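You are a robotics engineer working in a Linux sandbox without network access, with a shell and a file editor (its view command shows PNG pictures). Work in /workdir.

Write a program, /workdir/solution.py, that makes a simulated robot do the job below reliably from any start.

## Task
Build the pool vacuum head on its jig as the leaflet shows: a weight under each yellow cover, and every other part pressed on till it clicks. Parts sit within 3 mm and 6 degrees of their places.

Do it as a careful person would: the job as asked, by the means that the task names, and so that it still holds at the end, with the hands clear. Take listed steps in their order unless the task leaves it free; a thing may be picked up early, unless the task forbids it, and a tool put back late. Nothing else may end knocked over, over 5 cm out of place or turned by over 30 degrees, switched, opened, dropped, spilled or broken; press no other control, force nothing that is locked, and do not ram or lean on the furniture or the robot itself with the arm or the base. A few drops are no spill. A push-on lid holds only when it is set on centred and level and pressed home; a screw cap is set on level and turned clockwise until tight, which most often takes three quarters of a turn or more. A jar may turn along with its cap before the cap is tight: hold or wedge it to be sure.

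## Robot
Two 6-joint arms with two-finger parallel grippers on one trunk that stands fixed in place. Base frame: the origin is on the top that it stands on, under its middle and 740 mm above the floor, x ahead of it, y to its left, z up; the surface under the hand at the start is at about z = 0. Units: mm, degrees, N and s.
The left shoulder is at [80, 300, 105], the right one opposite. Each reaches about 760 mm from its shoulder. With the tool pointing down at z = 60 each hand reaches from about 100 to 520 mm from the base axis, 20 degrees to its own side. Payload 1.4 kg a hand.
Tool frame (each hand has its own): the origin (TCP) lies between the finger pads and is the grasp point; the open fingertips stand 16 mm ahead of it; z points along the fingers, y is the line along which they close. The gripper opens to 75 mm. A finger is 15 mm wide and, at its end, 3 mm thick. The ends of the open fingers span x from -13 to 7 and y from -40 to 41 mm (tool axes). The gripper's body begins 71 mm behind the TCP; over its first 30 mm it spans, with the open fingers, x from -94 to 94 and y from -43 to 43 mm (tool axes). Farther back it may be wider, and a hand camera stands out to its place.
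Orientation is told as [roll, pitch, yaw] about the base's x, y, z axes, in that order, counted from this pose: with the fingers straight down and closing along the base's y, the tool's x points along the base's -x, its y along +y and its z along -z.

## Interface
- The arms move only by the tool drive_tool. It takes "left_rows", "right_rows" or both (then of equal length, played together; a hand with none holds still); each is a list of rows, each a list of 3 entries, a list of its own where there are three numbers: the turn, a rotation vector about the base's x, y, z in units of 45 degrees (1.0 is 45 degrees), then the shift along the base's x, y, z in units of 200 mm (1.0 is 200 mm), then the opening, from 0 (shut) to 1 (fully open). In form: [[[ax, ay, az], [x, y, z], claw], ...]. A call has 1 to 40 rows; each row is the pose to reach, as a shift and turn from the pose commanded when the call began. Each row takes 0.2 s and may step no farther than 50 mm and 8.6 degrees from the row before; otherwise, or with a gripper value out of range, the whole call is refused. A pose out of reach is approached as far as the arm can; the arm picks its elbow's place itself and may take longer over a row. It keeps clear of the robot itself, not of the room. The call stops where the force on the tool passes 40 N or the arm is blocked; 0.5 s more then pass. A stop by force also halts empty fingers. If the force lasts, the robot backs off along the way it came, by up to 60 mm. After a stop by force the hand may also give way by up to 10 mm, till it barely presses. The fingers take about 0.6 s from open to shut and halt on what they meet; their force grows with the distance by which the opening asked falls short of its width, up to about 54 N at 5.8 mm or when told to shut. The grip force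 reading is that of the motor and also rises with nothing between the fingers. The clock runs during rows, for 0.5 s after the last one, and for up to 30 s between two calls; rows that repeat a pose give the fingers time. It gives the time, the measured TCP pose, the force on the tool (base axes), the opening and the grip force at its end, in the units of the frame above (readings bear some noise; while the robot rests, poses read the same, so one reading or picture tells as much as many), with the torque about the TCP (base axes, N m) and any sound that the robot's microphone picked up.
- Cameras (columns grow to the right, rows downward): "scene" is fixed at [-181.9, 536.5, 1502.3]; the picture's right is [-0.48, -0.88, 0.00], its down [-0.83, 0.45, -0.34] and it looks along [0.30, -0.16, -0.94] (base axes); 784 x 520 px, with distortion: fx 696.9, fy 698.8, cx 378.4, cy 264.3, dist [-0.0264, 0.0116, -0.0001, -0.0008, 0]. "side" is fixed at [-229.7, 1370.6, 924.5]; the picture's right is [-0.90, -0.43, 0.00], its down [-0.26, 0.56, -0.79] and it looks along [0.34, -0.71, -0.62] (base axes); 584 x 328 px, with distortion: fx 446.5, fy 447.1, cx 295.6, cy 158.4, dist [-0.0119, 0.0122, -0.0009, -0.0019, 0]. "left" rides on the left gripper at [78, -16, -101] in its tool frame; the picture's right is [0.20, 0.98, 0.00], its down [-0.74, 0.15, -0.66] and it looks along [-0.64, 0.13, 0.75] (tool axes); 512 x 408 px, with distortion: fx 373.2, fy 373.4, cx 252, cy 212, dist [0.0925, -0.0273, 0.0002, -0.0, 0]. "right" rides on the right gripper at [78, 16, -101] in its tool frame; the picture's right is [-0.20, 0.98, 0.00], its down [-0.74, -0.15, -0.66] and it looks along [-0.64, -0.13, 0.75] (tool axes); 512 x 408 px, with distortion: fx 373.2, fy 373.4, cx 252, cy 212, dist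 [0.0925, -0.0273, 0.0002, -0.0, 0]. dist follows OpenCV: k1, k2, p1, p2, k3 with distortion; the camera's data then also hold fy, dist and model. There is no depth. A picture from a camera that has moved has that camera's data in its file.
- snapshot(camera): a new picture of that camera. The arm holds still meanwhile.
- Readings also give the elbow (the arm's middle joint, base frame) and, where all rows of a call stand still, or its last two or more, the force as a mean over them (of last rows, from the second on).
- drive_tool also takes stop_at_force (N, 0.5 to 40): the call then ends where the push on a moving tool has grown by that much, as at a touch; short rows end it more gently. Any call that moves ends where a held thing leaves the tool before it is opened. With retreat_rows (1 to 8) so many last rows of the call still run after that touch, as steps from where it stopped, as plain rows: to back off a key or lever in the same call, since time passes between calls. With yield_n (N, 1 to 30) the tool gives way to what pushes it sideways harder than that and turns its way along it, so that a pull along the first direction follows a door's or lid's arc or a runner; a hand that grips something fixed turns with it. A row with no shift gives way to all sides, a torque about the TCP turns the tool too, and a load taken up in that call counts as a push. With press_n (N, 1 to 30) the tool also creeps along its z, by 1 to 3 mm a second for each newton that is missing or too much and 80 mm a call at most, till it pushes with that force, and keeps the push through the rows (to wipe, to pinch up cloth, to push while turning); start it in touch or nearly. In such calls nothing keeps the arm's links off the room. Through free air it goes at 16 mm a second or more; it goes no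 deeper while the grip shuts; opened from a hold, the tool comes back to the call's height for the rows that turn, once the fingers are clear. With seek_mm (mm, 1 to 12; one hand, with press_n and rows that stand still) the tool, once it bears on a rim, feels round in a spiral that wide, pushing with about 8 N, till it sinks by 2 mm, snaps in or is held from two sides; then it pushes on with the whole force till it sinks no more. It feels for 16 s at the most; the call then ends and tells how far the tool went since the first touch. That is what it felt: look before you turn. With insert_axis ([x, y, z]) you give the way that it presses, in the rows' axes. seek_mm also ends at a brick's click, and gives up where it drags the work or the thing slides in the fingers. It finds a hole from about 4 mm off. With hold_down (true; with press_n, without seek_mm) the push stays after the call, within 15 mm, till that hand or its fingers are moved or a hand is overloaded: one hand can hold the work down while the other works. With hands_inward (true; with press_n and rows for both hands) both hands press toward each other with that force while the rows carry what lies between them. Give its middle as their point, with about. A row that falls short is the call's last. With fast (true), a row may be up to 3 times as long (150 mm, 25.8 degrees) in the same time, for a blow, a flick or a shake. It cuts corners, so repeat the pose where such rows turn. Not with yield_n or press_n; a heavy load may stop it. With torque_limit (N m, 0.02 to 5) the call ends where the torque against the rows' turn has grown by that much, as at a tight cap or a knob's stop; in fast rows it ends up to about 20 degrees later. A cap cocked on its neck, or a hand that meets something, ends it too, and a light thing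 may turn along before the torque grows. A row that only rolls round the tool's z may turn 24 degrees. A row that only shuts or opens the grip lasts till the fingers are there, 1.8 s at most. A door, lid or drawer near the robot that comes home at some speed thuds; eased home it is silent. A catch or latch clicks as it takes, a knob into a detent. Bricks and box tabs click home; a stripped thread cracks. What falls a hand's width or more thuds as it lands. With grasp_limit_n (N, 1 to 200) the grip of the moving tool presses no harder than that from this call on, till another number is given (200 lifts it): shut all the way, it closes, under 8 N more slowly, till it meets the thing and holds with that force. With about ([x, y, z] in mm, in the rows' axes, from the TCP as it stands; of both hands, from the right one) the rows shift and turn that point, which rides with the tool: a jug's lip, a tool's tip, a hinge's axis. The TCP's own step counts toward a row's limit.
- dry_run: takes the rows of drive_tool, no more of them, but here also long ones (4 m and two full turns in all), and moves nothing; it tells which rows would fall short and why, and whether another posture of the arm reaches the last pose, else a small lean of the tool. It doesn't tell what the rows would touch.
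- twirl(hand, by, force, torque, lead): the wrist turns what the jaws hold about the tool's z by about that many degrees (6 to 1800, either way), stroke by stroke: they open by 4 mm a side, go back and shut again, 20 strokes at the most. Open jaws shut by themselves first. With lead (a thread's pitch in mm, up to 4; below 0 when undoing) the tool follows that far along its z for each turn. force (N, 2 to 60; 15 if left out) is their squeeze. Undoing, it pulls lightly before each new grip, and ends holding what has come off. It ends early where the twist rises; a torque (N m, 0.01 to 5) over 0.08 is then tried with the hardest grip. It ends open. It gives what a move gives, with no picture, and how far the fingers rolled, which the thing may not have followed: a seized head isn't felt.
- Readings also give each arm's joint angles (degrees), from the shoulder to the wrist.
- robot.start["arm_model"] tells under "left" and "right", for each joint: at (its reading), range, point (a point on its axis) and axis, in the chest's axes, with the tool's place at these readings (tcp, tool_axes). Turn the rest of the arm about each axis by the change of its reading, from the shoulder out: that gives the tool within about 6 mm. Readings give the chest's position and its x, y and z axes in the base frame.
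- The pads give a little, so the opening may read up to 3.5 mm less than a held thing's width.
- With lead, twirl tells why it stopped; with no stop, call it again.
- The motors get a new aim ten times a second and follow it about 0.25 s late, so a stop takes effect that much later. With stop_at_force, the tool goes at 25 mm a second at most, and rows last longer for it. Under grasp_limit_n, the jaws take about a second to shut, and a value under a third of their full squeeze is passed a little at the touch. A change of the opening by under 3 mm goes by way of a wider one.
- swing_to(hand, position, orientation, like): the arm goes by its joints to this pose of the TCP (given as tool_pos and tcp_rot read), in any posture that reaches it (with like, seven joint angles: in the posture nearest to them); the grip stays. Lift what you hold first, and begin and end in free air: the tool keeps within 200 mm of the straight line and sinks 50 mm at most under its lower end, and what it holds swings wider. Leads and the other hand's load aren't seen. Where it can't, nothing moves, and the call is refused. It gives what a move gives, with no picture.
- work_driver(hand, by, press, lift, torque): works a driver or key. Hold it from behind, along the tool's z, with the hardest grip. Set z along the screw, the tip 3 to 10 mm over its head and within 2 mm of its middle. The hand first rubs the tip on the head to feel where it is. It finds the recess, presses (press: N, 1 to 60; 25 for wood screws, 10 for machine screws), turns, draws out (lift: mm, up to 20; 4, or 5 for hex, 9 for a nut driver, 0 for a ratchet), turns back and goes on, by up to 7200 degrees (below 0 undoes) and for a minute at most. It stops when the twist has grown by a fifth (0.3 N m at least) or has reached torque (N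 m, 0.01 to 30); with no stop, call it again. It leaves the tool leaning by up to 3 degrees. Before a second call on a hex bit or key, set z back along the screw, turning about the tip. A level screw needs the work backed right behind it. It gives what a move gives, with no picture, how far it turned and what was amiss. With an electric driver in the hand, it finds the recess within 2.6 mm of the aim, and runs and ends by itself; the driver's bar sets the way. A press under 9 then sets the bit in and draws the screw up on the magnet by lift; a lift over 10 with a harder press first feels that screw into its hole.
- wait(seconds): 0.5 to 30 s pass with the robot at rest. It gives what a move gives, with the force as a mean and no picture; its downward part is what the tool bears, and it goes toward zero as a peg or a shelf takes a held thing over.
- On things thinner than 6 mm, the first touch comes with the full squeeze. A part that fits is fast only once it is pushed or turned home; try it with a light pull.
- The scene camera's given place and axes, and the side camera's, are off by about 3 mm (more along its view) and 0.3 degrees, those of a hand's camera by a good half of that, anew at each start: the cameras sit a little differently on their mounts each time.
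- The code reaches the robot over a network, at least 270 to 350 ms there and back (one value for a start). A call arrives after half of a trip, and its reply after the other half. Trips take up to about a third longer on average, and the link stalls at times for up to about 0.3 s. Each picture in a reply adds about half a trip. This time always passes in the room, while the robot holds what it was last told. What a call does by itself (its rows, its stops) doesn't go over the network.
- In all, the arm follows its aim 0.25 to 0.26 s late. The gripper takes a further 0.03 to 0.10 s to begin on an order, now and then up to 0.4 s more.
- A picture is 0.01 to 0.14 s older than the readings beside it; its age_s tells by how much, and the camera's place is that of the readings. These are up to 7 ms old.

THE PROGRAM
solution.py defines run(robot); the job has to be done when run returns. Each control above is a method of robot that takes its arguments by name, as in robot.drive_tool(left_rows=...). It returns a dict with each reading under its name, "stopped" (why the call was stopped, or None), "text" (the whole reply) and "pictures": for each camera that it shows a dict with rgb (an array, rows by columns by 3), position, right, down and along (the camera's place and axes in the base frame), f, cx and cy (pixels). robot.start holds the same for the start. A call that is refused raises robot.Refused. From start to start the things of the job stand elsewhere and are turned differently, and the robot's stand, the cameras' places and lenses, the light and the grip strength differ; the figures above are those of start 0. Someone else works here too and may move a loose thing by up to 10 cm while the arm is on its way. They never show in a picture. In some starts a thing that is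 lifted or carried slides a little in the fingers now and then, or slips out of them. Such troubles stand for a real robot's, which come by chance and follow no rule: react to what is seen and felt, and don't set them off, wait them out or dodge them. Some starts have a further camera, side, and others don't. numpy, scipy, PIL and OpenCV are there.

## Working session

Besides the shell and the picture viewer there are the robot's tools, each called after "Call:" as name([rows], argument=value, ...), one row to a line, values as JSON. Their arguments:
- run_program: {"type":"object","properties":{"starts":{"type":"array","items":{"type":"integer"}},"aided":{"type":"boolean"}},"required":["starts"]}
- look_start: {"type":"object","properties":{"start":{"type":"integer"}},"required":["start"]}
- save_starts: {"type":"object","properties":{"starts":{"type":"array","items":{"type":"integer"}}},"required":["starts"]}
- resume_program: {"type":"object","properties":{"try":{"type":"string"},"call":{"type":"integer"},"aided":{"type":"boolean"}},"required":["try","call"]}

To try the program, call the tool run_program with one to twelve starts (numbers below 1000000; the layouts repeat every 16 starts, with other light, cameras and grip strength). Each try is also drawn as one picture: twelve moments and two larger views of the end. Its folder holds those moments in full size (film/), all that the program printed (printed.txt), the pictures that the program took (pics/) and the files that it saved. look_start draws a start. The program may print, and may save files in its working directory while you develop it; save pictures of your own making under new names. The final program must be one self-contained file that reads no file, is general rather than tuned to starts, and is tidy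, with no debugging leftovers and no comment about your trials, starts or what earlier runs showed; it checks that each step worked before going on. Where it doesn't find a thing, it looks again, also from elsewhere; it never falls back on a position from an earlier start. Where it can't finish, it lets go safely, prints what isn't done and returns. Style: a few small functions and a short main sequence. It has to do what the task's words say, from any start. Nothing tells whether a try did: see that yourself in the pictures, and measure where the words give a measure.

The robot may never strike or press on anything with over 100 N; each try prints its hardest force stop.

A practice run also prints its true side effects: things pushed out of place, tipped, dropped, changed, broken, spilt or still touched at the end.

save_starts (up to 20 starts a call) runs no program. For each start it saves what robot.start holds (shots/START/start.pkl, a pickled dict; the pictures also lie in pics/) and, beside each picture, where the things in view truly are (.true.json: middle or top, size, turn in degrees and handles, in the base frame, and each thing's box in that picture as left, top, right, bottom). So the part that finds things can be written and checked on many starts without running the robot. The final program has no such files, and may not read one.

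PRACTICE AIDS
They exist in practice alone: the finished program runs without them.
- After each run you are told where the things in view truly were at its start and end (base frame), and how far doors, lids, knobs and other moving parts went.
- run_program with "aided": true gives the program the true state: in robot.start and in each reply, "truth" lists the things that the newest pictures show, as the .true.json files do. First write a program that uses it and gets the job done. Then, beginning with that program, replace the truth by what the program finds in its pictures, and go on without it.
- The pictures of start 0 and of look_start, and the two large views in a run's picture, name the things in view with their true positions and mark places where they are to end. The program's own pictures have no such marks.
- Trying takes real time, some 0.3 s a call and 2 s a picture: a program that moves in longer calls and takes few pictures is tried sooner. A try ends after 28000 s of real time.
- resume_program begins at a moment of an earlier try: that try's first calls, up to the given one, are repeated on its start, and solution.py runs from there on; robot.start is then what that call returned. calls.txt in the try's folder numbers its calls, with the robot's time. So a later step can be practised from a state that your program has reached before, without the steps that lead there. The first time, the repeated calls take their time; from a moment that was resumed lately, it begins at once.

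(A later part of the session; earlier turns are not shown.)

```bash
cd /workdir; cat src/p1.py src/p2.py
```

```text
"""Builds the pool vacuum head on its jig with the left arm, in the leaflet's order.

The scene camera finds the base plate and the loose parts. The hand camera calibrates the arm
on the plate, guides every grasp and lines each held part up with its seat. Lengths are in mm,
angles in degrees, and poses are 4 x 4 matrices.
"""
import os

os.environ.setdefault('OMP_NUM_THREADS', '1')
os.environ.setdefault('OPENBLAS_NUM_THREADS', '1')

import re
from collections import Counter
from contextlib import suppress
from dataclasses import dataclass
from functools import lru_cache
from itertools import product, repeat

import cv2
import numpy as np
from numpy.linalg import inv, norm
from scipy import fft
from scipy.optimize import least_squares
from scipy.spatial import ConvexHull
from scipy.spatial.transform import Rotation


# ---------------------------------------------------------------- poses

def shift(x=0., y=0., z=0.):
    T = np.tile(np.eye(4), np.broadcast(x, y, z).shape + (1, 1))
    T[..., 0, 3], T[..., 1, 3], T[..., 2, 3] = x, y, z
    return T


def turn(x=0., y=0., z=0.):
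    """The pose turned by a rotation vector."""
    vectors = np.stack(np.broadcast_arrays(x, y, z), -1)
    T = np.tile(np.eye(4), vectors.shape[:-1] + (1, 1))
    matrices = Rotation.from_rotvec(vectors.reshape(-1, 3), degrees=True).as_matrix()
    T[..., :3, :3] = matrices.reshape(vectors.shape + (3,))
    return T


def nudge(v):
    return shift(*v[:3]) @ turn(*v[3:])


def twist(T):
    """Shift and rotation vector of a pose; the inverse of nudge."""
    return np.concatenate([T[..., :3, 3], Rotation.from_matrix(T[..., :3, :3]).as_rotvec(degrees=True)], -1)


def apply(T, points):
    return np.asarray(points, float) @ np.swapaxes(T[..., :3, :3], -1, -2) + (T[:3, 3] if T.ndim == 2 else T[..., None, :3, 3])


def unit(v):
    return v / np.maximum(norm(v, axis=-1, keepdims=True), 1e-9)


def apart(A, B):
    return norm(A[..., :3, 3] - B[..., :3, 3], axis=-1)


def angle(A, B):
    return np.degrees(np.arccos(np.clip(((A[..., :3, :3] * B[..., :3, :3]).sum((-1, -2)) - 1) / 2, -1, 1)))


def belief(*spreads):
    """Information matrix of a pose whose twist is known to within these spreads."""
    return np.diag(1 / np.square(spreads, dtype=float))


ORIGIN = np.eye(4)
DOWN = turn(y=180)


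# ---------------------------------------------------------------- shapes

BLUE, WOOD, YELLOW, STEEL, WHITE, DARK, TABLE, METAL, BLACK = range(9)
PAINT = np.array([[65, 135, 215], [175, 135, 85], [215, 180, 35], [112, 115, 120], [225, 222, 215],
                  [84, 87, 93], [148, 150, 148], [180, 180, 185], [55, 55, 55]], float)


def box(*sides):
    """Corners of a box; each side is a length about zero or a (from, to) pair."""
    return np.array(list(product(*[(-s / 2, s / 2) if np.isscalar(s) else s for s in sides])), float)


def lathe(*profile, axis=2, facets=28):
    """Points of a solid of revolution with this (radius, height) profile."""
    around = np.arange(facets) * 2 * np.pi / facets
    return np.roll([[r * np.cos(a), r * np.sin(a), h] for r, h in profile for a in around], axis + 1, 1)


class Hull:
    """A convex solid. Its edges are sampled as (point, direction, normal, normal)."""

    def __init__(self, points):
        hull = ConvexHull(points)
        self.planes = np.unique(hull.equations.round(5), axis=0)
        self.points = points[hull.vertices]
        self.middle = (points.max(0) + points.min(0)) / 2
        self.radius = norm(points - self.middle, axis=1).max()
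        edges = []
        for face, (corners, neighbours) in enumerate(zip(hull.simplices, hull.neighbors)):
            for k, other in enumerate(neighbours):
                n1, n2 = hull.equations[face, :3], hull.equations[other, :3]
                if other > face and n1 @ n2 < .9999:
                    a, b = points[np.delete(corners, k)]
                    count = max(1, int(norm(b - a) / 2))
                    edges += [[a + (b - a) * (i + .5) / count, unit(b - a), n1, n2] for i in range(count)]
        self.edges = np.array(edges)

    def span(self, origin, rays):
        """Where rays enter and leave the solid, and through which faces."""
        slope = rays @ self.planes[:, :3].T
        t = -(self.planes[:, :3] @ origin + self.planes[:, 3]) / np.where(abs(slope) < 1e-9, 1e-9, slope)
        enter, leave = np.where(slope <= -1e-9, t, -1e9), np.where(slope > -1e-9, t, 1e9)
        return enter.max(1), leave.min(1), enter.argmax(1), leave.argmin(1)


class Shape:
    """Painted convex solids, each given as (paint, points, points of a hole, ...)."""

    def __init__(self, *solids):
        self.solids = [(paint, Hull(body), [Hull(h) for h in holes]) for paint, body, *holes in solids]
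        self.edges = np.concatenate([h.edges for _, body, holes in self.solids for h in [body] + holes])
        self.points = np.concatenate([body.points for _, body, _ in self.solids])
        self.radius = norm(self.points, axis=1).max()

    def cast(self, origin, rays, up):
        """Depth, paint and shading of what each ray hits."""
        depth, paints, shades = np.full(len(rays), 1e9), np.full(len(rays), TABLE), np.ones(len(rays))
        for paint, body, holes in self.solids:
            to = body.middle - origin
            near = np.flatnonzero((rays @ to) ** 2 > to @ to - body.radius ** 2)
            if not len(near):
                continue
            t, end, face, _ = body.span(origin, rays[near])
            shade = .72 + .28 * body.planes[face, :3] @ up
            for hole in holes:
                enter, leave, _, face = hole.span(origin, rays[near])
                through = (enter <= t) & (t < leave)
                t, shade = np.where(through, leave, t), np.where(through, .5 - .2 * hole.planes[face, :3] @ up, shade)
            hit = (0 < t) & (t < end) & (t < depth[near])
            depth[near[hit]], paints[near[hit]], shades[near[hit]] = t[hit], paint, shade[hit]
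        return depth, paints, shades


def trace(scene, origin, rays):
    """Depth, colour, paint and index of what rays hit among (shape, pose) pairs."""
    depth, colour = np.full(len(rays), 1e9), np.tile(PAINT[TABLE], (len(rays), 1))
    paints, which = np.full(len(rays), TABLE), np.full(len(rays), -1)
    for index, (shape, X) in enumerate(scene):
        t, paint, shade = shape.cast(apply(inv(X), origin), rays @ X[:3, :3], X[2, :3])
        hit = t < depth
        depth[hit], paints[hit], which[hit] = t[hit], paint[hit], index
        colour[hit] = PAINT[paint[hit]] * shade[hit, None]
    return depth, colour, paints, which


# ---------------------------------------------------------------- the kit, measured from the middle of the plate's top

PLATE_TOP = 25
POCKETS = [(0, y) for y in (-136, -74, 74, 136)]
WINDOWS = [(x, y) for x in (58, -58) for y in (-145, -50, 50, 145)]
RING, YOKE = (-14, 0), (56, 0)


def clips(x, y, inner, height, slot, floor, foot):
    """A pair of forks that take an axle."""
    solids = []
    for side in (-1, 1):
        solids.append(box(2 * slot, (inner, inner + 6), (0, floor)) * [1, side, 1])
        prong = (slot, 0), (slot, height - 1.8), (slot + 1.4, height), (foot - 2.7, height), (foot, 0)
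        solids += [np.array([[a * end, b * side, z] for a, z in prong for b in (inner, inner + 6)]) for end in (-1, 1)]
    return [(BLUE, solid + [x, y, 0]) for solid in solids]


def plate_shape():
    slab = np.concatenate([lathe((12, -4), (12, 0)) + corner for corner in box(156, 336, (0,))])
    holes = [box(37, 16.4, (-4.01, .01)) + [x, y, 0] for x, y in WINDOWS] + [lathe((15.8, -4.01), (15.8, .01)) + [*RING, 0]]
    ring = lathe((23.5, 0), (23.5, 17.3)), lathe((19.5, 15.9), (20.4, 17.31)), lathe((19.5, -.01), (19.5, 15.91))
    rims = [(BLUE, box(62.2, 34.2, (0, 3.4)) + [x, y, 0], box(58.2, 30.2, (-.01, 3.41)) + [x, y, 0]) for x, y in POCKETS]
    forks = [solid for x, y in WINDOWS for solid in clips(x, y, 8, 16.2, 4.1, 5.6, 12.8)]
    return Shape((BLUE, slab, *holes), (BLUE, *[p + [*RING, 0] for p in ring]), *rims, *forks, *clips(*YOKE, 12, 22.2, 4.6, 8.6, 14.7))


PLATE = plate_shape()
JIG = Shape((WOOD, box(204, 396, (-25, -12))),
            *[(WOOD, box(x, y, (-12, 2)) * [a, b, 1])
              for x, y in (((90.5, 101), (90, 120)), ((45, 75), (180.5, 192))) for a in (-1, 1) for b in (-1, 1)])
RACK = Shape((WOOD, box(222, 132, (0, 9))))
NEST = Shape((WOOD, box(54, 66, (0, 8))), (WOOD, box(32, 36, (8, 18))))
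LEAFLET = Shape((WHITE, apply(turn(y=-59), box((0, 297), 420, (0, 2)))))
BESIDE_JIG = (RACK, (70, 326)), (NEST, (164, 196)), (LEAFLET, (220, -30))
WALL = Shape((TABLE, box((415, 500), (-900, 900), (-25, 900))))


@dataclass(eq=False)
class Grip:
    """The tool's pose in a part's frame. A grip that does not suit the seat serves to move the part."""
    pose: np.ndarray
    width: float
    cost: float
    suits_seat: bool = True


@dataclass(eq=False)
class Kind:
    """A kind of part. Its frame is at its middle, turned as it sits on the plate."""
    name: str
    shape: Shape
    seats: list        # (x, y, z) on the plate
    twins: np.ndarray  # turns that leave the part as it was
    rests: list        # (turn, yaws) in which it can lie; the first is the one in which it goes on
    grips: list
    entry: float       # height over its seat from which it can touch the plate
    steady: int = 1    # in how many of its rests it may be put down
    least: float = .45  # likeness under which a find is not believed
    clicks: bool = True

    def twin(self, X, like):
        """The same pose of the part as X, told so that it is turned most like another."""
        return X @ self.twins[angle(X @ self.twins, like).argmin()]

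    def height(self, X):
        return -(self.shape.points @ X[2, :3]).min()


def pinch(x, z, tilt, heading=0):
    """The tool coming down on a point, tilted about the line along which it closes, with its tips 5 mm past it."""
    return turn(z=heading) @ shift(x, 0, z) @ turn(y=tilt) @ DOWN @ shift(z=-11)


def block_grips(length, width, height):
    """The fingertips stay 6 mm above the block's underside. Tilted far back, the camera would not see the seat."""
    levels = {t: 6 - height / 2 + 5 * np.cos(np.radians(t)) + 5.5 * abs(np.sin(np.radians(t))) for t in range(-55, 41, 5)}
    return ([Grip(pinch(x, z, t), width, abs(t) / 8 + abs(x) / 2, t >= -25) for t, z in levels.items() for x in (0, -12, 12)]
            + [Grip(pinch(0, z, t, 90), length, abs(t) / 8 + length ** 3 / 15000, t >= -25) for t, z in levels.items()])


def wheel_grips():
    """A wheel goes on held by its sides, with the fingertips clear of the clips. Far out, it can be had by its rim and axle."""
    tread = [Grip(pinch(0, 0, t, 90) @ shift(z=-back), 38, abs(t) / 12 + back, False)
             for t in range(-120, 121, 4) for back in (0, 4) if abs(t) >= 10 * back]
    sides = [Grip(turn(y=fine) @ pinch(0, 15.5 - deeper, 0), 14, -deeper, not deeper) for fine in (0, 1.3, 2.7) for deeper in (0, 3.5)]
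    rim_and_axle = [Grip(pinch(-8.7, 0, -t, 90 + side * yaw) @ shift(y=side * (yaw / 6.5 - 9)), 30, 16, False)
                    for t in range(38, 58, 3) for side in (-1, 1) for yaw in (30, 36, 42, 48)]
    return sides + tread + rim_and_axle


def handle_grips():
    """The handle goes on held between its buttons, and tilted so that the hand camera sees its pin."""
    between_buttons = [Grip(pinch(0, 38, t, h), 28, abs(t - 15) / 5 + abs(h - 90) / 5) for t in (10, 15, 20) for h in (65, 78, 90, 102, 115)]
    on_top = [Grip(pinch(0, 54, t, h), 28, abs(t) / 20, False) for t in range(-60, 61, 10) for h in range(0, 180, 15)]
    below = [Grip(pinch(0, z, side * t, h), 28, 5, False) for z in (15, -15) for h in range(0, 180, 15)
             for side in (-1, 1) for t in range(45, 136, 15)]
    return between_buttons + on_top + below


def both_sides(*profile, facets=28):
    return lathe(*[(r, side * h) for r, h in profile for side in (-1, 1)], axis=1, facets=facets)


HALF, WHOLE = range(0, 180, 15), range(0, 360, 30)
ENDS = turn(z=[0, 180])
WEIGHT = Kind('weight', Shape((STEEL, box(56, 28, 14))),
              [(x, y, 7) for x, y in POCKETS], np.r_[ENDS, ENDS @ turn(x=180)],
              [(ORIGIN, HALF), (turn(x=90), HALF)], block_grips(56, 28, 14), 4, clicks=False)
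COVER = Kind('cover', Shape((YELLOW, np.r_[box(70, 42, (-9, 8)), box(64, 36, (9,))], box(64, 36, (-9.01, 6)))),
             [(x, y, 9) for x, y in POCKETS], ENDS,
             [(ORIGIN, HALF), (turn(x=180), HALF), (turn(x=90), range(0, 360, 15)), (turn(y=90), range(0, 360, 15))],
             block_grips(70, 42, 18) + [Grip(pinch(0, 0, t), 42, 10, False) for t in (*range(-180, -59, 15), *range(60, 180, 15))], 5, steady=3)
WHEEL = Kind('wheel', Shape((WHITE, both_sides((19.2, 5), (17.2, 7))), (DARK, both_sides((12, 7.1))), (METAL, both_sides((3.5, 14.7), facets=16))),
             [(x, y, 9) for x, y in WINDOWS], (ENDS[:, None] @ turn(y=np.arange(0, 360, 4))).reshape(-1, 4, 4),
             [(ORIGIN, HALF), (turn(x=60), WHOLE)], wheel_grips(), 24, steady=2)
CUFF = Kind('hose cuff', Shape((WHITE, lathe((19.2, -12.5), (19.2, 33.5)), lathe((15.8, -34), (15.8, 33.51))),
                               (WHITE, lathe((24.2, -17.5), (24.2, -12.5)), lathe((15.8, -34), (15.8, 33.51))),
                               (WHITE, lathe((18.5, -33.5), (18.5, -17.5)), lathe((15.8, -34), (15.8, 33.51)))),
            [(*RING, 36.4)], turn(z=np.arange(0, 360, 10)),
            [(ORIGIN, [0]), (turn(y=96), range(0, 360, 20)), (turn(x=180), [0])],
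            [Grip(pinch(0, 14, t), 38, abs(t) / 10, abs(t) < 70) for t in range(-180, 180, 10)], 16, steady=2)
HANDLE = Kind('handle', Shape((DARK, lathe((13.7, -34.2), (14.7, -32.6), (14.7, 62.3), (13, 66.3))), (BLACK, lathe((10.6, 60), (10.6, 66.5))),
                              (DARK, box(19.7, 22.9, (-67.6, -32.5))), (METAL, both_sides((4, 19.8), facets=16) - [0, 0, 55.3]),
                              (WHITE, both_sides((4, 17.2), facets=16) + [0, 0, 39.3])),
              [(*YOKE, 67.8)], ENDS,
              [(ORIGIN, range(0, 180, 30)), (turn(y=90), range(0, 360, 10)), (turn(y=65), range(0, 360, 10))], handle_grips(), 22, steady=2, least=.3)
KINDS = WEIGHT, COVER, WHEEL, CUFF, HANDLE


@dataclass(eq=False)
class Part:
    kind: Kind
    pose: np.ndarray
    likeness: float = 1
    found: np.ndarray = None  # where a picture first showed it
    measured: bool = False    # by the hand camera
    picture: object = None    # the scene camera's last picture of it


# ---------------------------------------------------------------- a height map of the bench

class Relief:
    CORNER, STEP, SIZE = np.array([-500, -600]), 2, (700, 900)

    def __init__(self, things, ground=None):
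        self.heights = np.zeros(self.SIZE, np.float32) if ground is None else ground.heights.copy()
        self.widened = {}
        for shape, X in things:
            for _, body, _ in shape.solids:
                corners = np.stack(self.cells(apply(X, body.points)), -1)
                (x0, y0), (x1, y1) = corners.min(0), corners.max(0) + 1
                points = np.stack(np.meshgrid(range(x0, x1), range(y0, y1), [0], indexing='ij'), -1) * self.STEP + [*self.CORNER, 0]
                sky = apply(X, body.middle) + [0, 0, 1e5]
                rays = unit(points.reshape(-1, 3) - sky)
                enter, leave, _, _ = body.span(apply(inv(X), sky), rays @ X[:3, :3])
                tops = np.where(enter < leave, sky[2] + enter * rays[:, 2], 0).reshape(x1 - x0, y1 - y0)
                self.heights[x0:x1, y0:y1] = np.maximum(self.heights[x0:x1, y0:y1], tops)

    def cells(self, points):
        cells = np.clip(np.rint((points[..., :2] - self.CORNER) / self.STEP).astype(int), 0, np.subtract(self.SIZE, 1))
        return cells[..., 0], cells[..., 1]

    def at(self, points, radius=0):
        """The greatest height within a radius of each point."""
        if radius not in self.widened:
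            cells = int(radius / self.STEP)
            square = cv2.dilate(self.heights, np.ones((3, 3)), iterations=round(.4 * cells))
            self.widened[radius] = cv2.dilate(square, cv2.getStructuringElement(cv2.MORPH_CROSS, (3, 3)), iterations=round(.6 * cells))
        return self.widened[radius][self.cells(points)]
```

```bash
cd /workdir; cat src/p5.py
```

```text
# ---------------------------------------------------------------- the arm

BASE = shift(60, 300, 105)
LIMITS = np.array([[-148, -88, 27, -88, 2, -118], [173, 118, 175, 88, 178, 118]])
FLANGE = shift(-44, 0, -166.3) @ DOWN
MOUNT = nudge([77.7, -16.2, -100.8, -34.3, -27.97, 74.69])
MASSES = (1.47, [0, 0, 132]), (.98, [125, 0, 51]), (.47, [5, 0, -44]), (.4, [5, 0, -5]), (.7, [-7, 0, -75])
GIVE = .05, .06, .6, .6  # degrees that joints two to five bend under 1 N m


class Setback(Exception):
    """A step that did not work, and may be tried again."""


def links(q):
    """Frames of the upper arm, forearm, wrist, knuckle, hand and tool at these joint angles."""
    q = np.moveaxis(q, -1, 0)
    upper = BASE @ turn(z=-q[0]) @ shift(x=20) @ turn(y=q[1])
    fore = upper @ shift(z=264) @ turn(y=q[2] - 90)
    wrist = fore @ shift(245, 0, 60) @ turn(y=q[3] - 90)
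    knuckle = wrist @ shift(z=-74) @ turn(x=q[4] - 90)
    hand = knuckle @ turn(z=q[5])
    return upper, fore, wrist, knuckle, hand, hand @ FLANGE


def forward(q):
    return links(q)[-1]


def inverse(T):
    """Joint angles for a tool pose. Out of reach, the arm comes out stretched toward it."""
    hand = inv(BASE) @ T @ inv(FLANGE)
    x, y, z = np.moveaxis(hand[..., :3, 3], -1, 0)
    azimuth = np.arctan2(y, x)
    R = turn(z=-np.degrees(azimuth)) @ hand
    pitch = np.arctan2(R[..., 0, 2], R[..., 2, 2])
    out, up = np.hypot(x, y) - 20 + 74 * np.sin(pitch), z + 74 * np.cos(pitch)
    upper, fore = 264, np.hypot(245, 60)
    bend = np.arccos(np.clip((out ** 2 + up ** 2 - upper ** 2 - fore ** 2) / (2 * upper * fore), -1, .9984))
    shoulder = np.arctan2(out, up) - np.arctan2(fore * np.sin(bend), upper + fore * np.cos(bend))
    elbow = bend + np.arctan2(60, 245)
    return np.degrees(np.stack([-azimuth, shoulder, elbow, pitch - shoulder - elbow + np.pi,
                                np.arccos(np.clip(R[..., 1, 2], -1, 1)), np.arctan2(R[..., 1, 0], R[..., 1, 1])], -1))


def camera_room(frames):
    """How much nearer to the upper arm the drive would let the hand camera come."""
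    camera = (inv(frames[0]) @ frames[-1] @ [90, -16, -112, 1])[..., :3]
    camera[..., 2] -= np.clip(camera[..., 2], -60, 264)
    return norm((camera - [0, 10, 0]) * [1, .8, 1], axis=-1) - 58


def leeway(q):
    """How many degrees a posture is from what the arm cannot do."""
    return np.minimum(np.minimum(q - LIMITS[0], LIMITS[1] - q).min(-1), camera_room(links(q)) / 1.5)


def within_limits(q, elbow=LIMITS[0, 2] + 2):
    """The nearest posture that is allowed. The elbow stays bent: a straight arm sways and misreads forces."""
    q = q + np.multiply.outer(np.maximum(elbow - q[..., 2], 0), [0, -.49, 1, -.51, 0, 0])
    return np.clip(q, LIMITS[0] + 2, LIMITS[1] - 2)


def sag(q):
    """How far the joints bend under the arm's weight, unseen by the motors."""
    frames, bends = links(q), np.zeros(q.shape)
    for joint, give in enumerate(GIVE):
        frame = frames[joint]
        moment = sum(mass * ((link @ [*at, 1])[..., :3] - frame[..., :3, 3]) for link, (mass, at) in zip(frames[joint:], MASSES[joint:]))
        bends[..., joint + 1] = give * 9.81e-3 * np.cross(moment, frame[..., :3, 0 if joint == 3 else 1])[..., 2]
    return bends


def between(postures, step):
    """Postures along straight joint moves, no more than a step apart."""
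    return np.concatenate([np.linspace(a, b, int(abs(b - a).max() / step) + 2)[1:] for a, b in zip(postures, postures[1:])])


class Calibration:
    """Errors of the arm's stand (6), of its joints (5) and of the hand camera's mount (6)."""
    USUAL = np.array([0, 0, 0, 0, .7, 0, 0, 0, -2.4, 0, 0, 0, 0, 0, 0, 0, 0])
    SPREAD = np.array([10, 10, 2, .5, .5, 2, .5, .5, 1.5, 2, 2, 1.3, 1.3, 1.3, .15, .15, .15])

    def __init__(self, errors=USUAL):
        self.stand = BASE @ nudge(errors[:6]) @ inv(BASE)
        self.offsets = np.r_[0, errors[6:11]]
        self.mount = nudge(errors[11:]) @ MOUNT

    def tool(self, q):
        return self.stand @ forward(q + self.offsets + sag(q))

    def joints(self, T):
        q = inverse(inv(self.stand) @ T)
        return q - self.offsets - sag(q)

    @classmethod
    def solve(cls, sights):
        """From pairs of joint readings and the camera's true pose."""
        joints, cameras = map(np.array, zip(*sights))

        def misfit(errors):
            trial = cls(errors)
            misses = twist(inv(trial.tool(joints)) @ cameras @ inv(trial.mount)) / [.5, .5, .5, .18, .18, .18]
            return np.r_[misses.ravel(), (errors - cls.USUAL) / cls.SPREAD]
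        return cls(least_squares(misfit, cls.USUAL, loss='soft_l1').x)


FINGER = np.array([box(x, y, (z,)) for x, y, z in (((-1.8, 5.5), (0, 3.3), 16), ((-16.7, 7.2), (0, 4.2), 0),
                                                  ((-37.8, 8.1), (1.3, 10.4), -24), ((-62.7, 6.5), (3, 23.3), -50))])
FINGER_DOTS = np.concatenate([np.linspace(a, b, 3, endpoint=False) for a, b in zip(FINGER, FINGER[1:])])
FINGER_DOTS = np.concatenate([FINGER_DOTS, (FINGER_DOTS[:, :2] + FINGER_DOTS[:, 2:]) / 2], 1).reshape(-1, 3)
HAND_DOTS = np.r_[list(product(range(-95, 1, 19), range(-45, 46, 18), (-53, -100))),
                  lathe((30, -130), (30, -165), (30, -195), facets=8) - [44, 0, 0],
                  apply(MOUNT, box(26, 26, (-25, 1))), [[20, -8, -90], [40, -12, -90]]]
LINK_DOTS = np.linspace([0, 0, 140], [0, 0, 264], 3), np.linspace([40, 0, 60], [245, 0, 60], 5), np.array([[0, 0, -40], [0, 0, -74]])
ROBOT = Shape((BLACK, lathe((60, 0), (60, 60), (40, 150))), (BLACK, lathe((35, 0), (35, 700))), (BLACK, box((-20, 480), (-400, -245), (0, 450))),
              (BLACK, box(78, 202, (0, 8)) + [60, -300, 0]), (BLACK, box(78, 202, (0, 8)) + [60, 300, 0]),
              (BLACK, lathe((48, 0), (52, 140)) + [60, 300, 0]))


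@lru_cache(maxsize=None)
def fingers(gap):
    return Shape(*[(BLACK, (np.r_[a, b] + [0, gap / 2, 0]) * [1, side, 1]) for side in (1, -1) for a, b in zip(FINGER, FINGER[1:])])


class Arm:
    """The left arm. Its reading and command are poses as the motors know them; tool is the true pose."""

    def __init__(self, robot):
        self.robot, self.calibration = robot, Calibration()
        self.note(robot.start)
        self.command, self.lead, self.purpose = self.reading, np.zeros(3), []
        self.opening, self.held, self.held_width = 75, None, 0
        self.clicked, self.catches = False, 0

    def note(self, reply):
        roll, pitch, yaw = reply['left_tcp_rot']
        self.reading = shift(*reply['left_tool_pos']) @ turn(z=yaw) @ turn(y=pitch) @ turn(x=roll) @ DOWN
        self.gap = reply['left_finger_gap']

    @property
    def joints(self):
        return inverse(self.reading)

    @property
    def tool(self):
        return self.calibration.tool(self.joints)

    def steps_to(self, poses):
        return np.c_[twist(poses @ inv(self.command))[:, 3:], (poses - self.command)[:, :3, 3]]

    def rows(self, poses, openings=None):
        return [[(step[:3] / 45).tolist(), (step[3:] / 200).tolist(), float(np.clip(opening / 75, 0, 1))]
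                for step, opening in zip(self.steps_to(np.array(poses)), openings or repeat(self.opening))]

    def allowed(self, postures):
        """Whether the drive, which keeps the arm clear of the robot, would let it reach the last of these postures."""
        way = between([self.joints, *postures], 15)
        with suppress(self.robot.Refused):
            return f' {len(way)} (row' not in self.robot.dry_run(left_rows=self.rows(forward(way)))['text']
        return True

    def play(self, poses, openings=None):
        """One call of the drive. A stop, a row that falls short or a lost part is a setback."""
        try:
            reply = self.robot.drive_tool(left_rows=self.rows(poses, openings))
        except self.robot.Refused as why:
            raise Setback(why) from why
        self.note(reply)
        for sound in re.findall('snap|pop', str(reply.get('heard'))):
            self.clicked = sound == 'snap'
            self.catches += 1 if self.clicked else -1
        short = any('out of reach' in key for key in reply)
        self.command = self.reading if reply['stopped'] or short else poses[-1]
        trouble = reply['stopped'] or (short and apart(self.reading, poses[-1]) > 20 and 'the arm falls short')
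        if self.held and self.gap < self.held_width - 6:
            self.held, trouble = None, f'the {self.held.kind.name} slipped out'
        if trouble:
            raise Setback(trouble)

    def follow(self, postures):
        """Joint moves from posture to posture."""
        self.lead = np.zeros(3)
        path = forward(between([inverse(self.command), *postures], .25))
        while len(path):
            steps = self.steps_to(path)
            moves = np.diff(steps, axis=0, prepend=0)
            rows = np.cumsum(np.maximum(norm(moves[:, :3], axis=1) / 7.5, norm(moves[:, 3:], axis=1) / 42).clip(.025))
            count = np.argmax(np.r_[(rows > 38) | (norm(steps[:, :3], axis=1) > 160), True])
            marks = rows[count - 1] - np.r_[np.linspace(rows[count - 1], 0, int(rows[count - 1]) + 2)[1:-1], .2].clip(0, rows[count - 1])
            self.play(path[[*np.searchsorted(rows, marks), count - 1]])
            path = path[count:]

    def move(self, T, stride=12):
        """Straight to a true pose; gives what the readings show to be missing."""
        aim = forward(within_limits(self.calibration.joints(T)))
        step = self.steps_to(forward(within_limits(inverse(shift(*self.lead) @ aim[None]))))[0]
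        count = int(max(norm(step[:3]) / 5, norm(step[3:]) / stride)) + 1
        self.play([shift(*step[3:] * k / count) @ self.command @ turn(*self.command[:3, :3].T @ step[:3] * k / count)
                   for k in range(1, count + 1)])
        return (aim - self.reading)[:3, 3]

    def settle(self, T, tolerance=.7):
        """Moves to a pose, and lets the command lead by as much as the soft joints trail, unless the hand is blocked."""
        miss = np.full(3, np.inf)
        for _ in range(5):
            before, miss = miss, self.move(T)
            if norm(miss * [1, 1, .6]) < tolerance or norm(miss) > max(4, .8 * norm(before)):
                break
            self.lead = np.clip(self.lead + .7 * miss, -5, 5)
        return miss

    def set_jaws(self, *openings):
        self.opening = min(openings[-1], 75)
        self.play([self.command] * len(openings), openings)

    def look(self):
        """The hand camera's picture, once the hand has come to rest."""
        for _ in range(3):
            camera = Camera(self.robot.snapshot(camera='left')['pictures']['left'])
            before, self.reading = self.reading, camera.pose @ inv(MOUNT)
            if apart(before, self.reading) < 1.5 and angle(before, self.reading) < .5:
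                break
        camera.pose = self.tool @ self.calibration.mount
        camera.screens = [(fingers(round(self.gap)), self.tool)]
        camera.blind[360:] = 1
        return camera

    def look_from(self, name):
        """A fixed camera's picture, blind to the robot."""
        camera = Camera(self.robot.snapshot(camera=name)['pictures'][name])
        for _, body, _ in ROBOT.solids:
            camera.blind_to(np.concatenate(body.points + box(8, 8, (0,))[:, None]))
        frames = links(self.joints)
        for frame, dots in zip(frames, (np.r_[LINK_DOTS[0], [[0, 0, 0]]], *LINK_DOTS[1:])):
            camera.blind_to(apply(frame, np.concatenate(dots + box(84, 84, 84)[:, None])))
        camera.blind_to(apply(frames[-1], np.r_[HAND_DOTS, fingers(75).points]))
        return camera

    def clearance(self, q, opening, relief, margin):
        """How far the arm and its load pass over a relief that is widened by a margin."""
        frames, tool = links(q), self.calibration.tool(q)
        finger = FINGER_DOTS + np.multiply.outer(opening, [[0, .5, 0]])
        groups = [(apply(tool, np.concatenate([finger, finger * [1, -1, 1]], -2)), 2, .5), (apply(tool, HAND_DOTS), 12, 3),
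                  *[(apply(frame, dots), 40, 38) for frame, dots in zip(frames, LINK_DOTS)]]
        if self.held and margin > 0:
            groups.append((apply(tool @ self.held.pose, self.held.kind.shape.points), 2, 0))
        heights = [(dots[..., 2] - relief.at(dots, radius + margin)).min(-1) - below for dots, radius, below in groups]
        return np.min([*heights, camera_room(frames) + margin], 0)
```

```bash
cd /workdir; cat src/p6.py
```

```text
# ---------------------------------------------------------------- what is known of the bench

class Bench:
    """The plate and the parts; also where a part was looked for in vain, and tool poses that failed."""

    def __init__(self, camera, plate):
        self.plate = plate
        *boards, self.leaflet = [(shape, find_flat(camera, shape, plate @ shift(*usual, -PLATE_TOP))) for shape, usual in BESIDE_JIG]
        self.fixtures = [(PLATE, plate), (JIG, plate), *boards]
        self.ground = Relief(self.fixtures)
        self.room = Relief([self.leaflet, (WALL, plate), (ROBOT, ORIGIN)], self.ground)
        self.loose, self.seated, self.ghosts, self.shunned, self.first_picture = [], [], [], [], camera

    def things(self, without=None):
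        return [(part.kind.shape, part.pose) for part in self.loose + self.seated if part is not without]

    def relief(self, without=None):
        return Relief(self.things(without), self.room)

    def around(self, X, without=None):
        """The plate, first, and whatever else may show beside something at X."""
        return self.fixtures + [(shape, Y) for shape, Y in self.things(without) if apart(X, Y) < 220]

    def parts(self, kind):
        return [part for part in self.loose if part.kind is kind]

    def vacant(self):
        """(kind, seat on the plate) of what is still to be fitted, in the leaflet's order."""
        return [(kind, shift(*seat)) for kind in KINDS for seat in kind.seats
                if not any(part.kind is kind and apart(part.pose, self.plate @ shift(*seat)) < 1 for part in self.seated)]

    def missing(self, kind):
        return len(kind.seats) - sum(part.kind is kind for part in self.loose + self.seated)

    def on_plate(self, part):
        return (abs(apply(inv(self.plate) @ part.pose, part.kind.shape.points)[:, :2]) < [88, 178]).all(1).any()

    def astray(self, part):
        """Whether a part cannot stay where it is: on the plate, or a wheel on its side, which may roll away."""
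        return self.on_plate(part) or (part.kind is WHEEL and abs(part.pose[2, 1]) > .5)

    def forget_moved(self, camera):
        """Drops the loose parts at whose place the scene camera's picture differs from its last one,
        and the weights in whose pocket it shows the blue plate."""
        for part in self.loose[:]:
            moved = changed(part.picture or camera, camera, part)
            if moved:
                self.loose.remove(part)
            elif moved is not None:
                part.picture = camera
        for part in self.seated[:]:
            top = apply(part.pose, box(30, 10, (7,)))
            if part.kind is WEIGHT and (tints(camera.colours(camera.project(top[None])))[1] < -.5)[0, camera.shows(top)].sum() > 2:
                self.seated.remove(part)

    def take_stock(self, camera, before=None, wanted=None):
        """Adds the likeliest finds in a picture for the parts that are missing. Each vain look tells against a find.
        The cuff has precedence, since its dark bore looks like the handle; a good find of the wanted kind ousts others."""
        camera.blind_to(apply(self.leaflet[1], np.r_[LEAFLET.points, box((0, 180), 424, (0,))]))
        camera.blind_to(box((-300, -55), (-300, 1000), (0,)))
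        finds = list(detect(camera, self.plate, self.ground, list(filter(self.missing, KINDS)), before))
        for part, ghost in product(finds, self.ghosts):
            part.likeness -= .13 * (ghost.kind is part.kind and apart(ghost.found, part.pose) < 15)
        for part in sorted(finds, key=lambda part: -part.likeness - .2 * (part.kind is CUFF)):
            if part.kind is wanted and part.likeness > .6:
                self.loose = [other for other in self.loose if other.kind is wanted or not overlap(camera, part, other)]
            if (part.likeness > part.kind.least and self.missing(part.kind)
                    and not any(overlap(camera, part, other) for other in self.loose + self.seated)):
                self.loose.append(part)

    def free_spots(self, kind, without=None, count=3):
        """Bare places on the table that have room for a part, within easy reach and well apart."""
        places = (BASE @ turn(z=np.arange(-55, 95, 3))[:, None] @ shift(np.arange(230, 440, 15), 0, -BASE[2, 3])).reshape(-1, 4, 4)
        relief, spots = self.relief(without), []
        room = sum(relief.at(places[:, :3, 3], int(kind.shape.radius) + extra) < 1 for extra in (8, 24, 44))
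        merit = room - abs(apart(places, BASE) - 370) / 400 - np.exp(-places[:, 0, 3] / 80)
        for index in np.argsort(-merit):
            if room[index] and all(apart(places[index], spot) > 70 for spot in spots):
                spots.append(shift(*places[index, :3, 3]))
        return spots[:count]

    def resting_poses(self, kind, without=None):
        """Poses in which a part could be put down on the table."""
        poses = [spot @ shift(z=kind.height(rest)) @ turn(z=yaw) @ rest for spot in self.free_spots(kind, without)
                 for rest, yaws in kind.rests[:kind.steady] for yaw in yaws]
        return np.reshape(poses, (-1, 4, 4))


# ---------------------------------------------------------------- planning

HOVER = 45     # the hand comes straight down from this height to wherever it takes or leaves a part
REGRASP = 14   # what it costs to put a part down and take it anew
CRAMPED = 60   # and to work where the hand may brush against something
SKEWS = [(0, yaw) for yaw in (0, -13, 13, -26, 26)]  # lean and yaw that the closing jaws take out of a part
WHEEL_SKEWS = list(product((0, -10, -19, -27), (0, -8, 8, -16, 16)))
TUCKED = inverse(shift(360, 300, 220) @ turn(y=-35) @ DOWN)[1:]
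LOOKOUTS = np.r_[-140, inverse(shift(460, 300, 220) @ turn(y=-35) @ DOWN)[1:]], np.r_[45, TUCKED]


def tightness(arm, relief, q, widths, tolerance):
    """What it costs that there is little room around the hand in these postures."""
    costs, tight = np.zeros(len(q)), np.arange(len(q))
    for slack, margin, cost in (20, 8, 1.5), (14, 2, 6.5), (8, 0, CRAMPED), (3, -2, np.inf):
        if len(tight):
            tight = tight[arm.clearance(q[tight], np.minimum(widths[tight] + slack, 75), relief, margin) < min(margin, 0) - tolerance]
            costs[tight] = cost
    return costs


def effort(arm, bench, relief, tools, widths, tolerance=0):
    """What it costs to come down to each tool pose with a part of that width; infinite where that cannot be."""
    costs, widths = np.full(tools.shape[:-2], np.inf), np.broadcast_to(widths, tools.shape[:-2])
    able = (tools[..., 2, 2] < -.4) & (abs(tools[..., 2, 1]) < .45) & (widths < 72)
    if able.any():
        q = arm.calibration.joints(tools[able])
        over = raised(q, HOVER)
        fine = (leeway(q) > 3) & (apart(forward(over), shift(z=HOVER) @ forward(q)) < 16)
        able[able.copy()], q, over = fine, q[fine], over[fine]
    if able.any():
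        costs[able] = tightness(arm, relief, q, widths[able], tolerance)
        fine = np.isfinite(costs[able])
        able[able.copy()], q, over = fine, q[fine], over[fine]
    if able.any():
        T = tools[able]
        costs[able] += (np.where(arm.clearance(over, np.minimum(widths[able] + 8, 75), relief, .5) < -3, np.inf, 0)
                        + abs(q[:, 5]) / 100 + np.exp((46 - q[:, 2]) / 7) + 6 * np.exp(-leeway(q) / 10) + 4 * np.exp(-leeway(over) / 4)
                        + 4 * np.arccos(-T[:, 2, 2].clip(-1, 1)) + 10 * abs(T[:, 2, 1])
                        + sum(12 * np.exp(-(norm((T - bad)[:, :2, 3], axis=1) / 20) ** 2 - (angle(T, bad) / 15) ** 2) for bad in bench.shunned))
    return costs


def skewed(X, skew, tool):
    """X, turned by a rotation vector about the point that a tool pinches."""
    pivot = shift(*np.moveaxis(tool @ [0, 0, 11, 1], -1, 0)[:3])
    return pivot @ turn(*skew) @ inv(pivot) @ X


def grip_costs(arm, bench, relief, kind, X, skew=(0, 0, 0), coarse=False):
    """The cost and the tool's pose of each grip on a part at X."""
    twins = kind.twins[::3 if coarse and len(kind.twins) > 4 else 1]
    tools = X @ twins[:, None] @ np.array([grip.pose for grip in kind.grips])
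    tools = skewed(tools, skew, tools)
    costs = effort(arm, bench, relief, tools, [grip.width + norm(skew) / 2 for grip in kind.grips])
    costs[(tools @ [0, 0, 16, 1])[..., 2] + HOVER - 10 < apply(X, kind.shape.points)[:, 2].max()] = np.inf
    best = costs.argmin(0), np.arange(len(kind.grips))
    return costs[best] + [grip.cost / 2 for grip in kind.grips], tools[best]


@dataclass
class Move:
    cost: float
    part: Part
    grip: Grip
    tool: np.ndarray
    skew: np.ndarray  # rotation vector by which the closing jaws turn the part
    onward: np.ndarray
    stops: np.ndarray

    @property
    def stop(self):
        """Where the part is put down on the way, or None."""
        return None if self.stops is None else self.stops[self.part.kind.grips.index(self.grip)]

    @property
    def width(self):
        return self.grip.width + norm(self.skew) / 2


def best_pick(arm, bench, part, onward, stops=None):
    """The best way to take a part, given for each grip what it costs from there on and where it stops.
    On its way to the table a part may be taken askew, and a wheel also leaning."""
    moves, relief, rolling = [], bench.relief(part), unit(np.cross([0, 0, 1], part.pose[:3, 1]))[:2]
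    rolling *= np.sign(rolling @ (part.pose - BASE)[:2, 3])
    for lean, yaw in [(0, 0)] if stops is None else WHEEL_SKEWS if part.kind is WHEEL else SKEWS:
        skew, extra = np.r_[lean * rolling, yaw], abs(yaw) / 2 + abs(lean) / 2
        if all(move.cost > onward.min() + extra for move in moves) or not moves:
            costs, tools = grip_costs(arm, bench, relief, part.kind, part.pose, skew)
            g = (costs + onward).argmin()
            moves.append(Move(costs[g] + onward[g] + extra, part, part.kind.grips[g], tools[g], skew, onward, stops))
    return min(moves, key=lambda move: move.cost)


def plan(arm, bench, parts, seat, aside=False):
    """The best first move on the way of one of the parts to a seat; aside, it is one to the table."""
    kind, only = parts[0].kind, parts[0] if len(parts) == 1 else None
    relief = bench.relief(only)
    direct = grip_costs(arm, bench, bench.room if aside else relief, kind, seat)[0]
    direct[[not grip.suits_seat for grip in kind.grips]] = np.inf
    moves = [best_pick(arm, bench, part, direct + (np.inf if aside else 0)) for part in parts]
    if min(move.cost for move in moves) > REGRASP + 4 and len(poses := bench.resting_poses(kind, None if aside else only)):
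        resting, onward = np.array([grip_costs(arm, bench, relief, kind, X, coarse=True)[0] for X in poses]), direct
        for _ in range(3):
            via = resting + REGRASP + (resting + onward).min(1, keepdims=True)
            onward = np.minimum(direct, via.min(0))
        moves += [best_pick(arm, bench, part, via.min(0), poses[via.argmin(0)]) for part in parts]
    return min(moves, key=lambda move: move.cost)


def next_move(arm, bench, kind, seat):
    """Takes stray parts first, from the farthest on, and clears away what keeps the hand from the parts or from their seat."""
    def aside(part):
        return plan(arm, bench, [part], bench.plate @ shift(*part.kind.seats[-1]), aside=True)

    def distance(other):
        return min(apart(other.pose, X) for X in (seat, *[part.pose for part in parts]))

    def cost_without(other):
        bench.loose.remove(other)
        cost = plan(arm, bench, parts, seat).cost
        bench.loose.append(other)
        return cost

    parts = bench.parts(kind)
    for part in sorted(filter(bench.astray, bench.loose), key=lambda part: -apart(part.pose, BASE)):
        move = plan(arm, bench, [part], seat) if part.kind is kind else aside(part)
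        if move.cost < (np.inf if bench.on_plate(part) else 2 * CRAMPED):
            return move
    best = plan(arm, bench, parts, seat)
    if best.cost > CRAMPED:
        eased = {other: cost_without(other) for other in sorted(bench.loose, key=distance) if other not in parts and distance(other) < 220}
        for other in sorted(eased, key=eased.get):
            if eased[other] < best.cost - 25 and (move := aside(other)).cost < best.cost:
                return move
    return best


def raised(q, height):
    """The posture with the hand that much higher, as nearly as the joints allow."""
    return within_limits(inverse(shift(z=height) @ forward(q)), np.minimum(q[..., 2], 42)) if height else q


def travel(arm, bench, goal):
    """Goes to a posture by the shortest way that passes well clear of everything."""
    start, relief, best = arm.joints, bench.relief(), (np.inf, None, None)
    opening = arm.gap if arm.held else arm.opening
    ends = [[raised(q, height) for height in (0, 45, 100, 170)] for q in (start, goal)]
    ways = [[start, a, b, goal] for a, b in product(*ends)]
    ways += [[start, a, np.r_[a[0], bent], np.r_[b[0], bent], b, goal] for a, b in product(*ends) for bent in (a[1:], b[1:], TUCKED)]
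    for way in sorted(ways, key=lambda way: len(between(way, 1.5))):
        q = between(way, 1.5)
        if len(q) > best[0]:
            break
        near, wide = (arm.clearance(q, opening, relief, margin) for margin in (.5, 22))
        cost = len(q) + 15 * np.clip(1 - wide / 22, 0, 1).sum() + 300 * (near < 0).sum()
        if cost < best[0]:
            best = cost, way, near
    _, way, near = best
    if near.min() < min(-3, near[0] - 3):
        raise Setback('no free way')
    arm.follow(way[1:])


def viewpoint(arm, bench, target, distance):
    """A posture from which the hand camera looks down steeply on a point, from about this distance; or None."""
    azimuth = np.degrees(np.arctan2(*(target - BASE[:3, 3])[1::-1]))
    pitch, roll, spin, farther = np.array(list(product(range(-60, 31, 10), range(-40, 41, 10), range(-110, 111, 20), (1, 1.2, 1.5, 1.9)))).T
    turns = turn(z=azimuth) @ turn(y=pitch) @ turn(x=roll) @ turn(z=spin) @ DOWN
    cameras = turns @ MOUNT
    lines = cameras[:, :3, :3] @ unit(np.array([0, -.2, 1]))
    q = arm.calibration.joints(shift(*(target - distance * farther[:, None] * lines - cameras[:, :3, 3]).T) @ turns)
    costs = abs(lines[:, 2] + .87) + farther / 4 + np.exp((28 - q[:, 2]) / 10) + abs(roll) / 400 + abs(spin) / 2000
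    able, relief = np.flatnonzero(leeway(q) > 5), bench.relief()
    able = able[arm.clearance(q[able], 75, relief, 14) > 15]
    if not len(able):
        return None
    costs[able] += .3 * (arm.clearance(q[able], 75, relief, 50) < 0)
    return q[able[costs[able].argmin()]]
```

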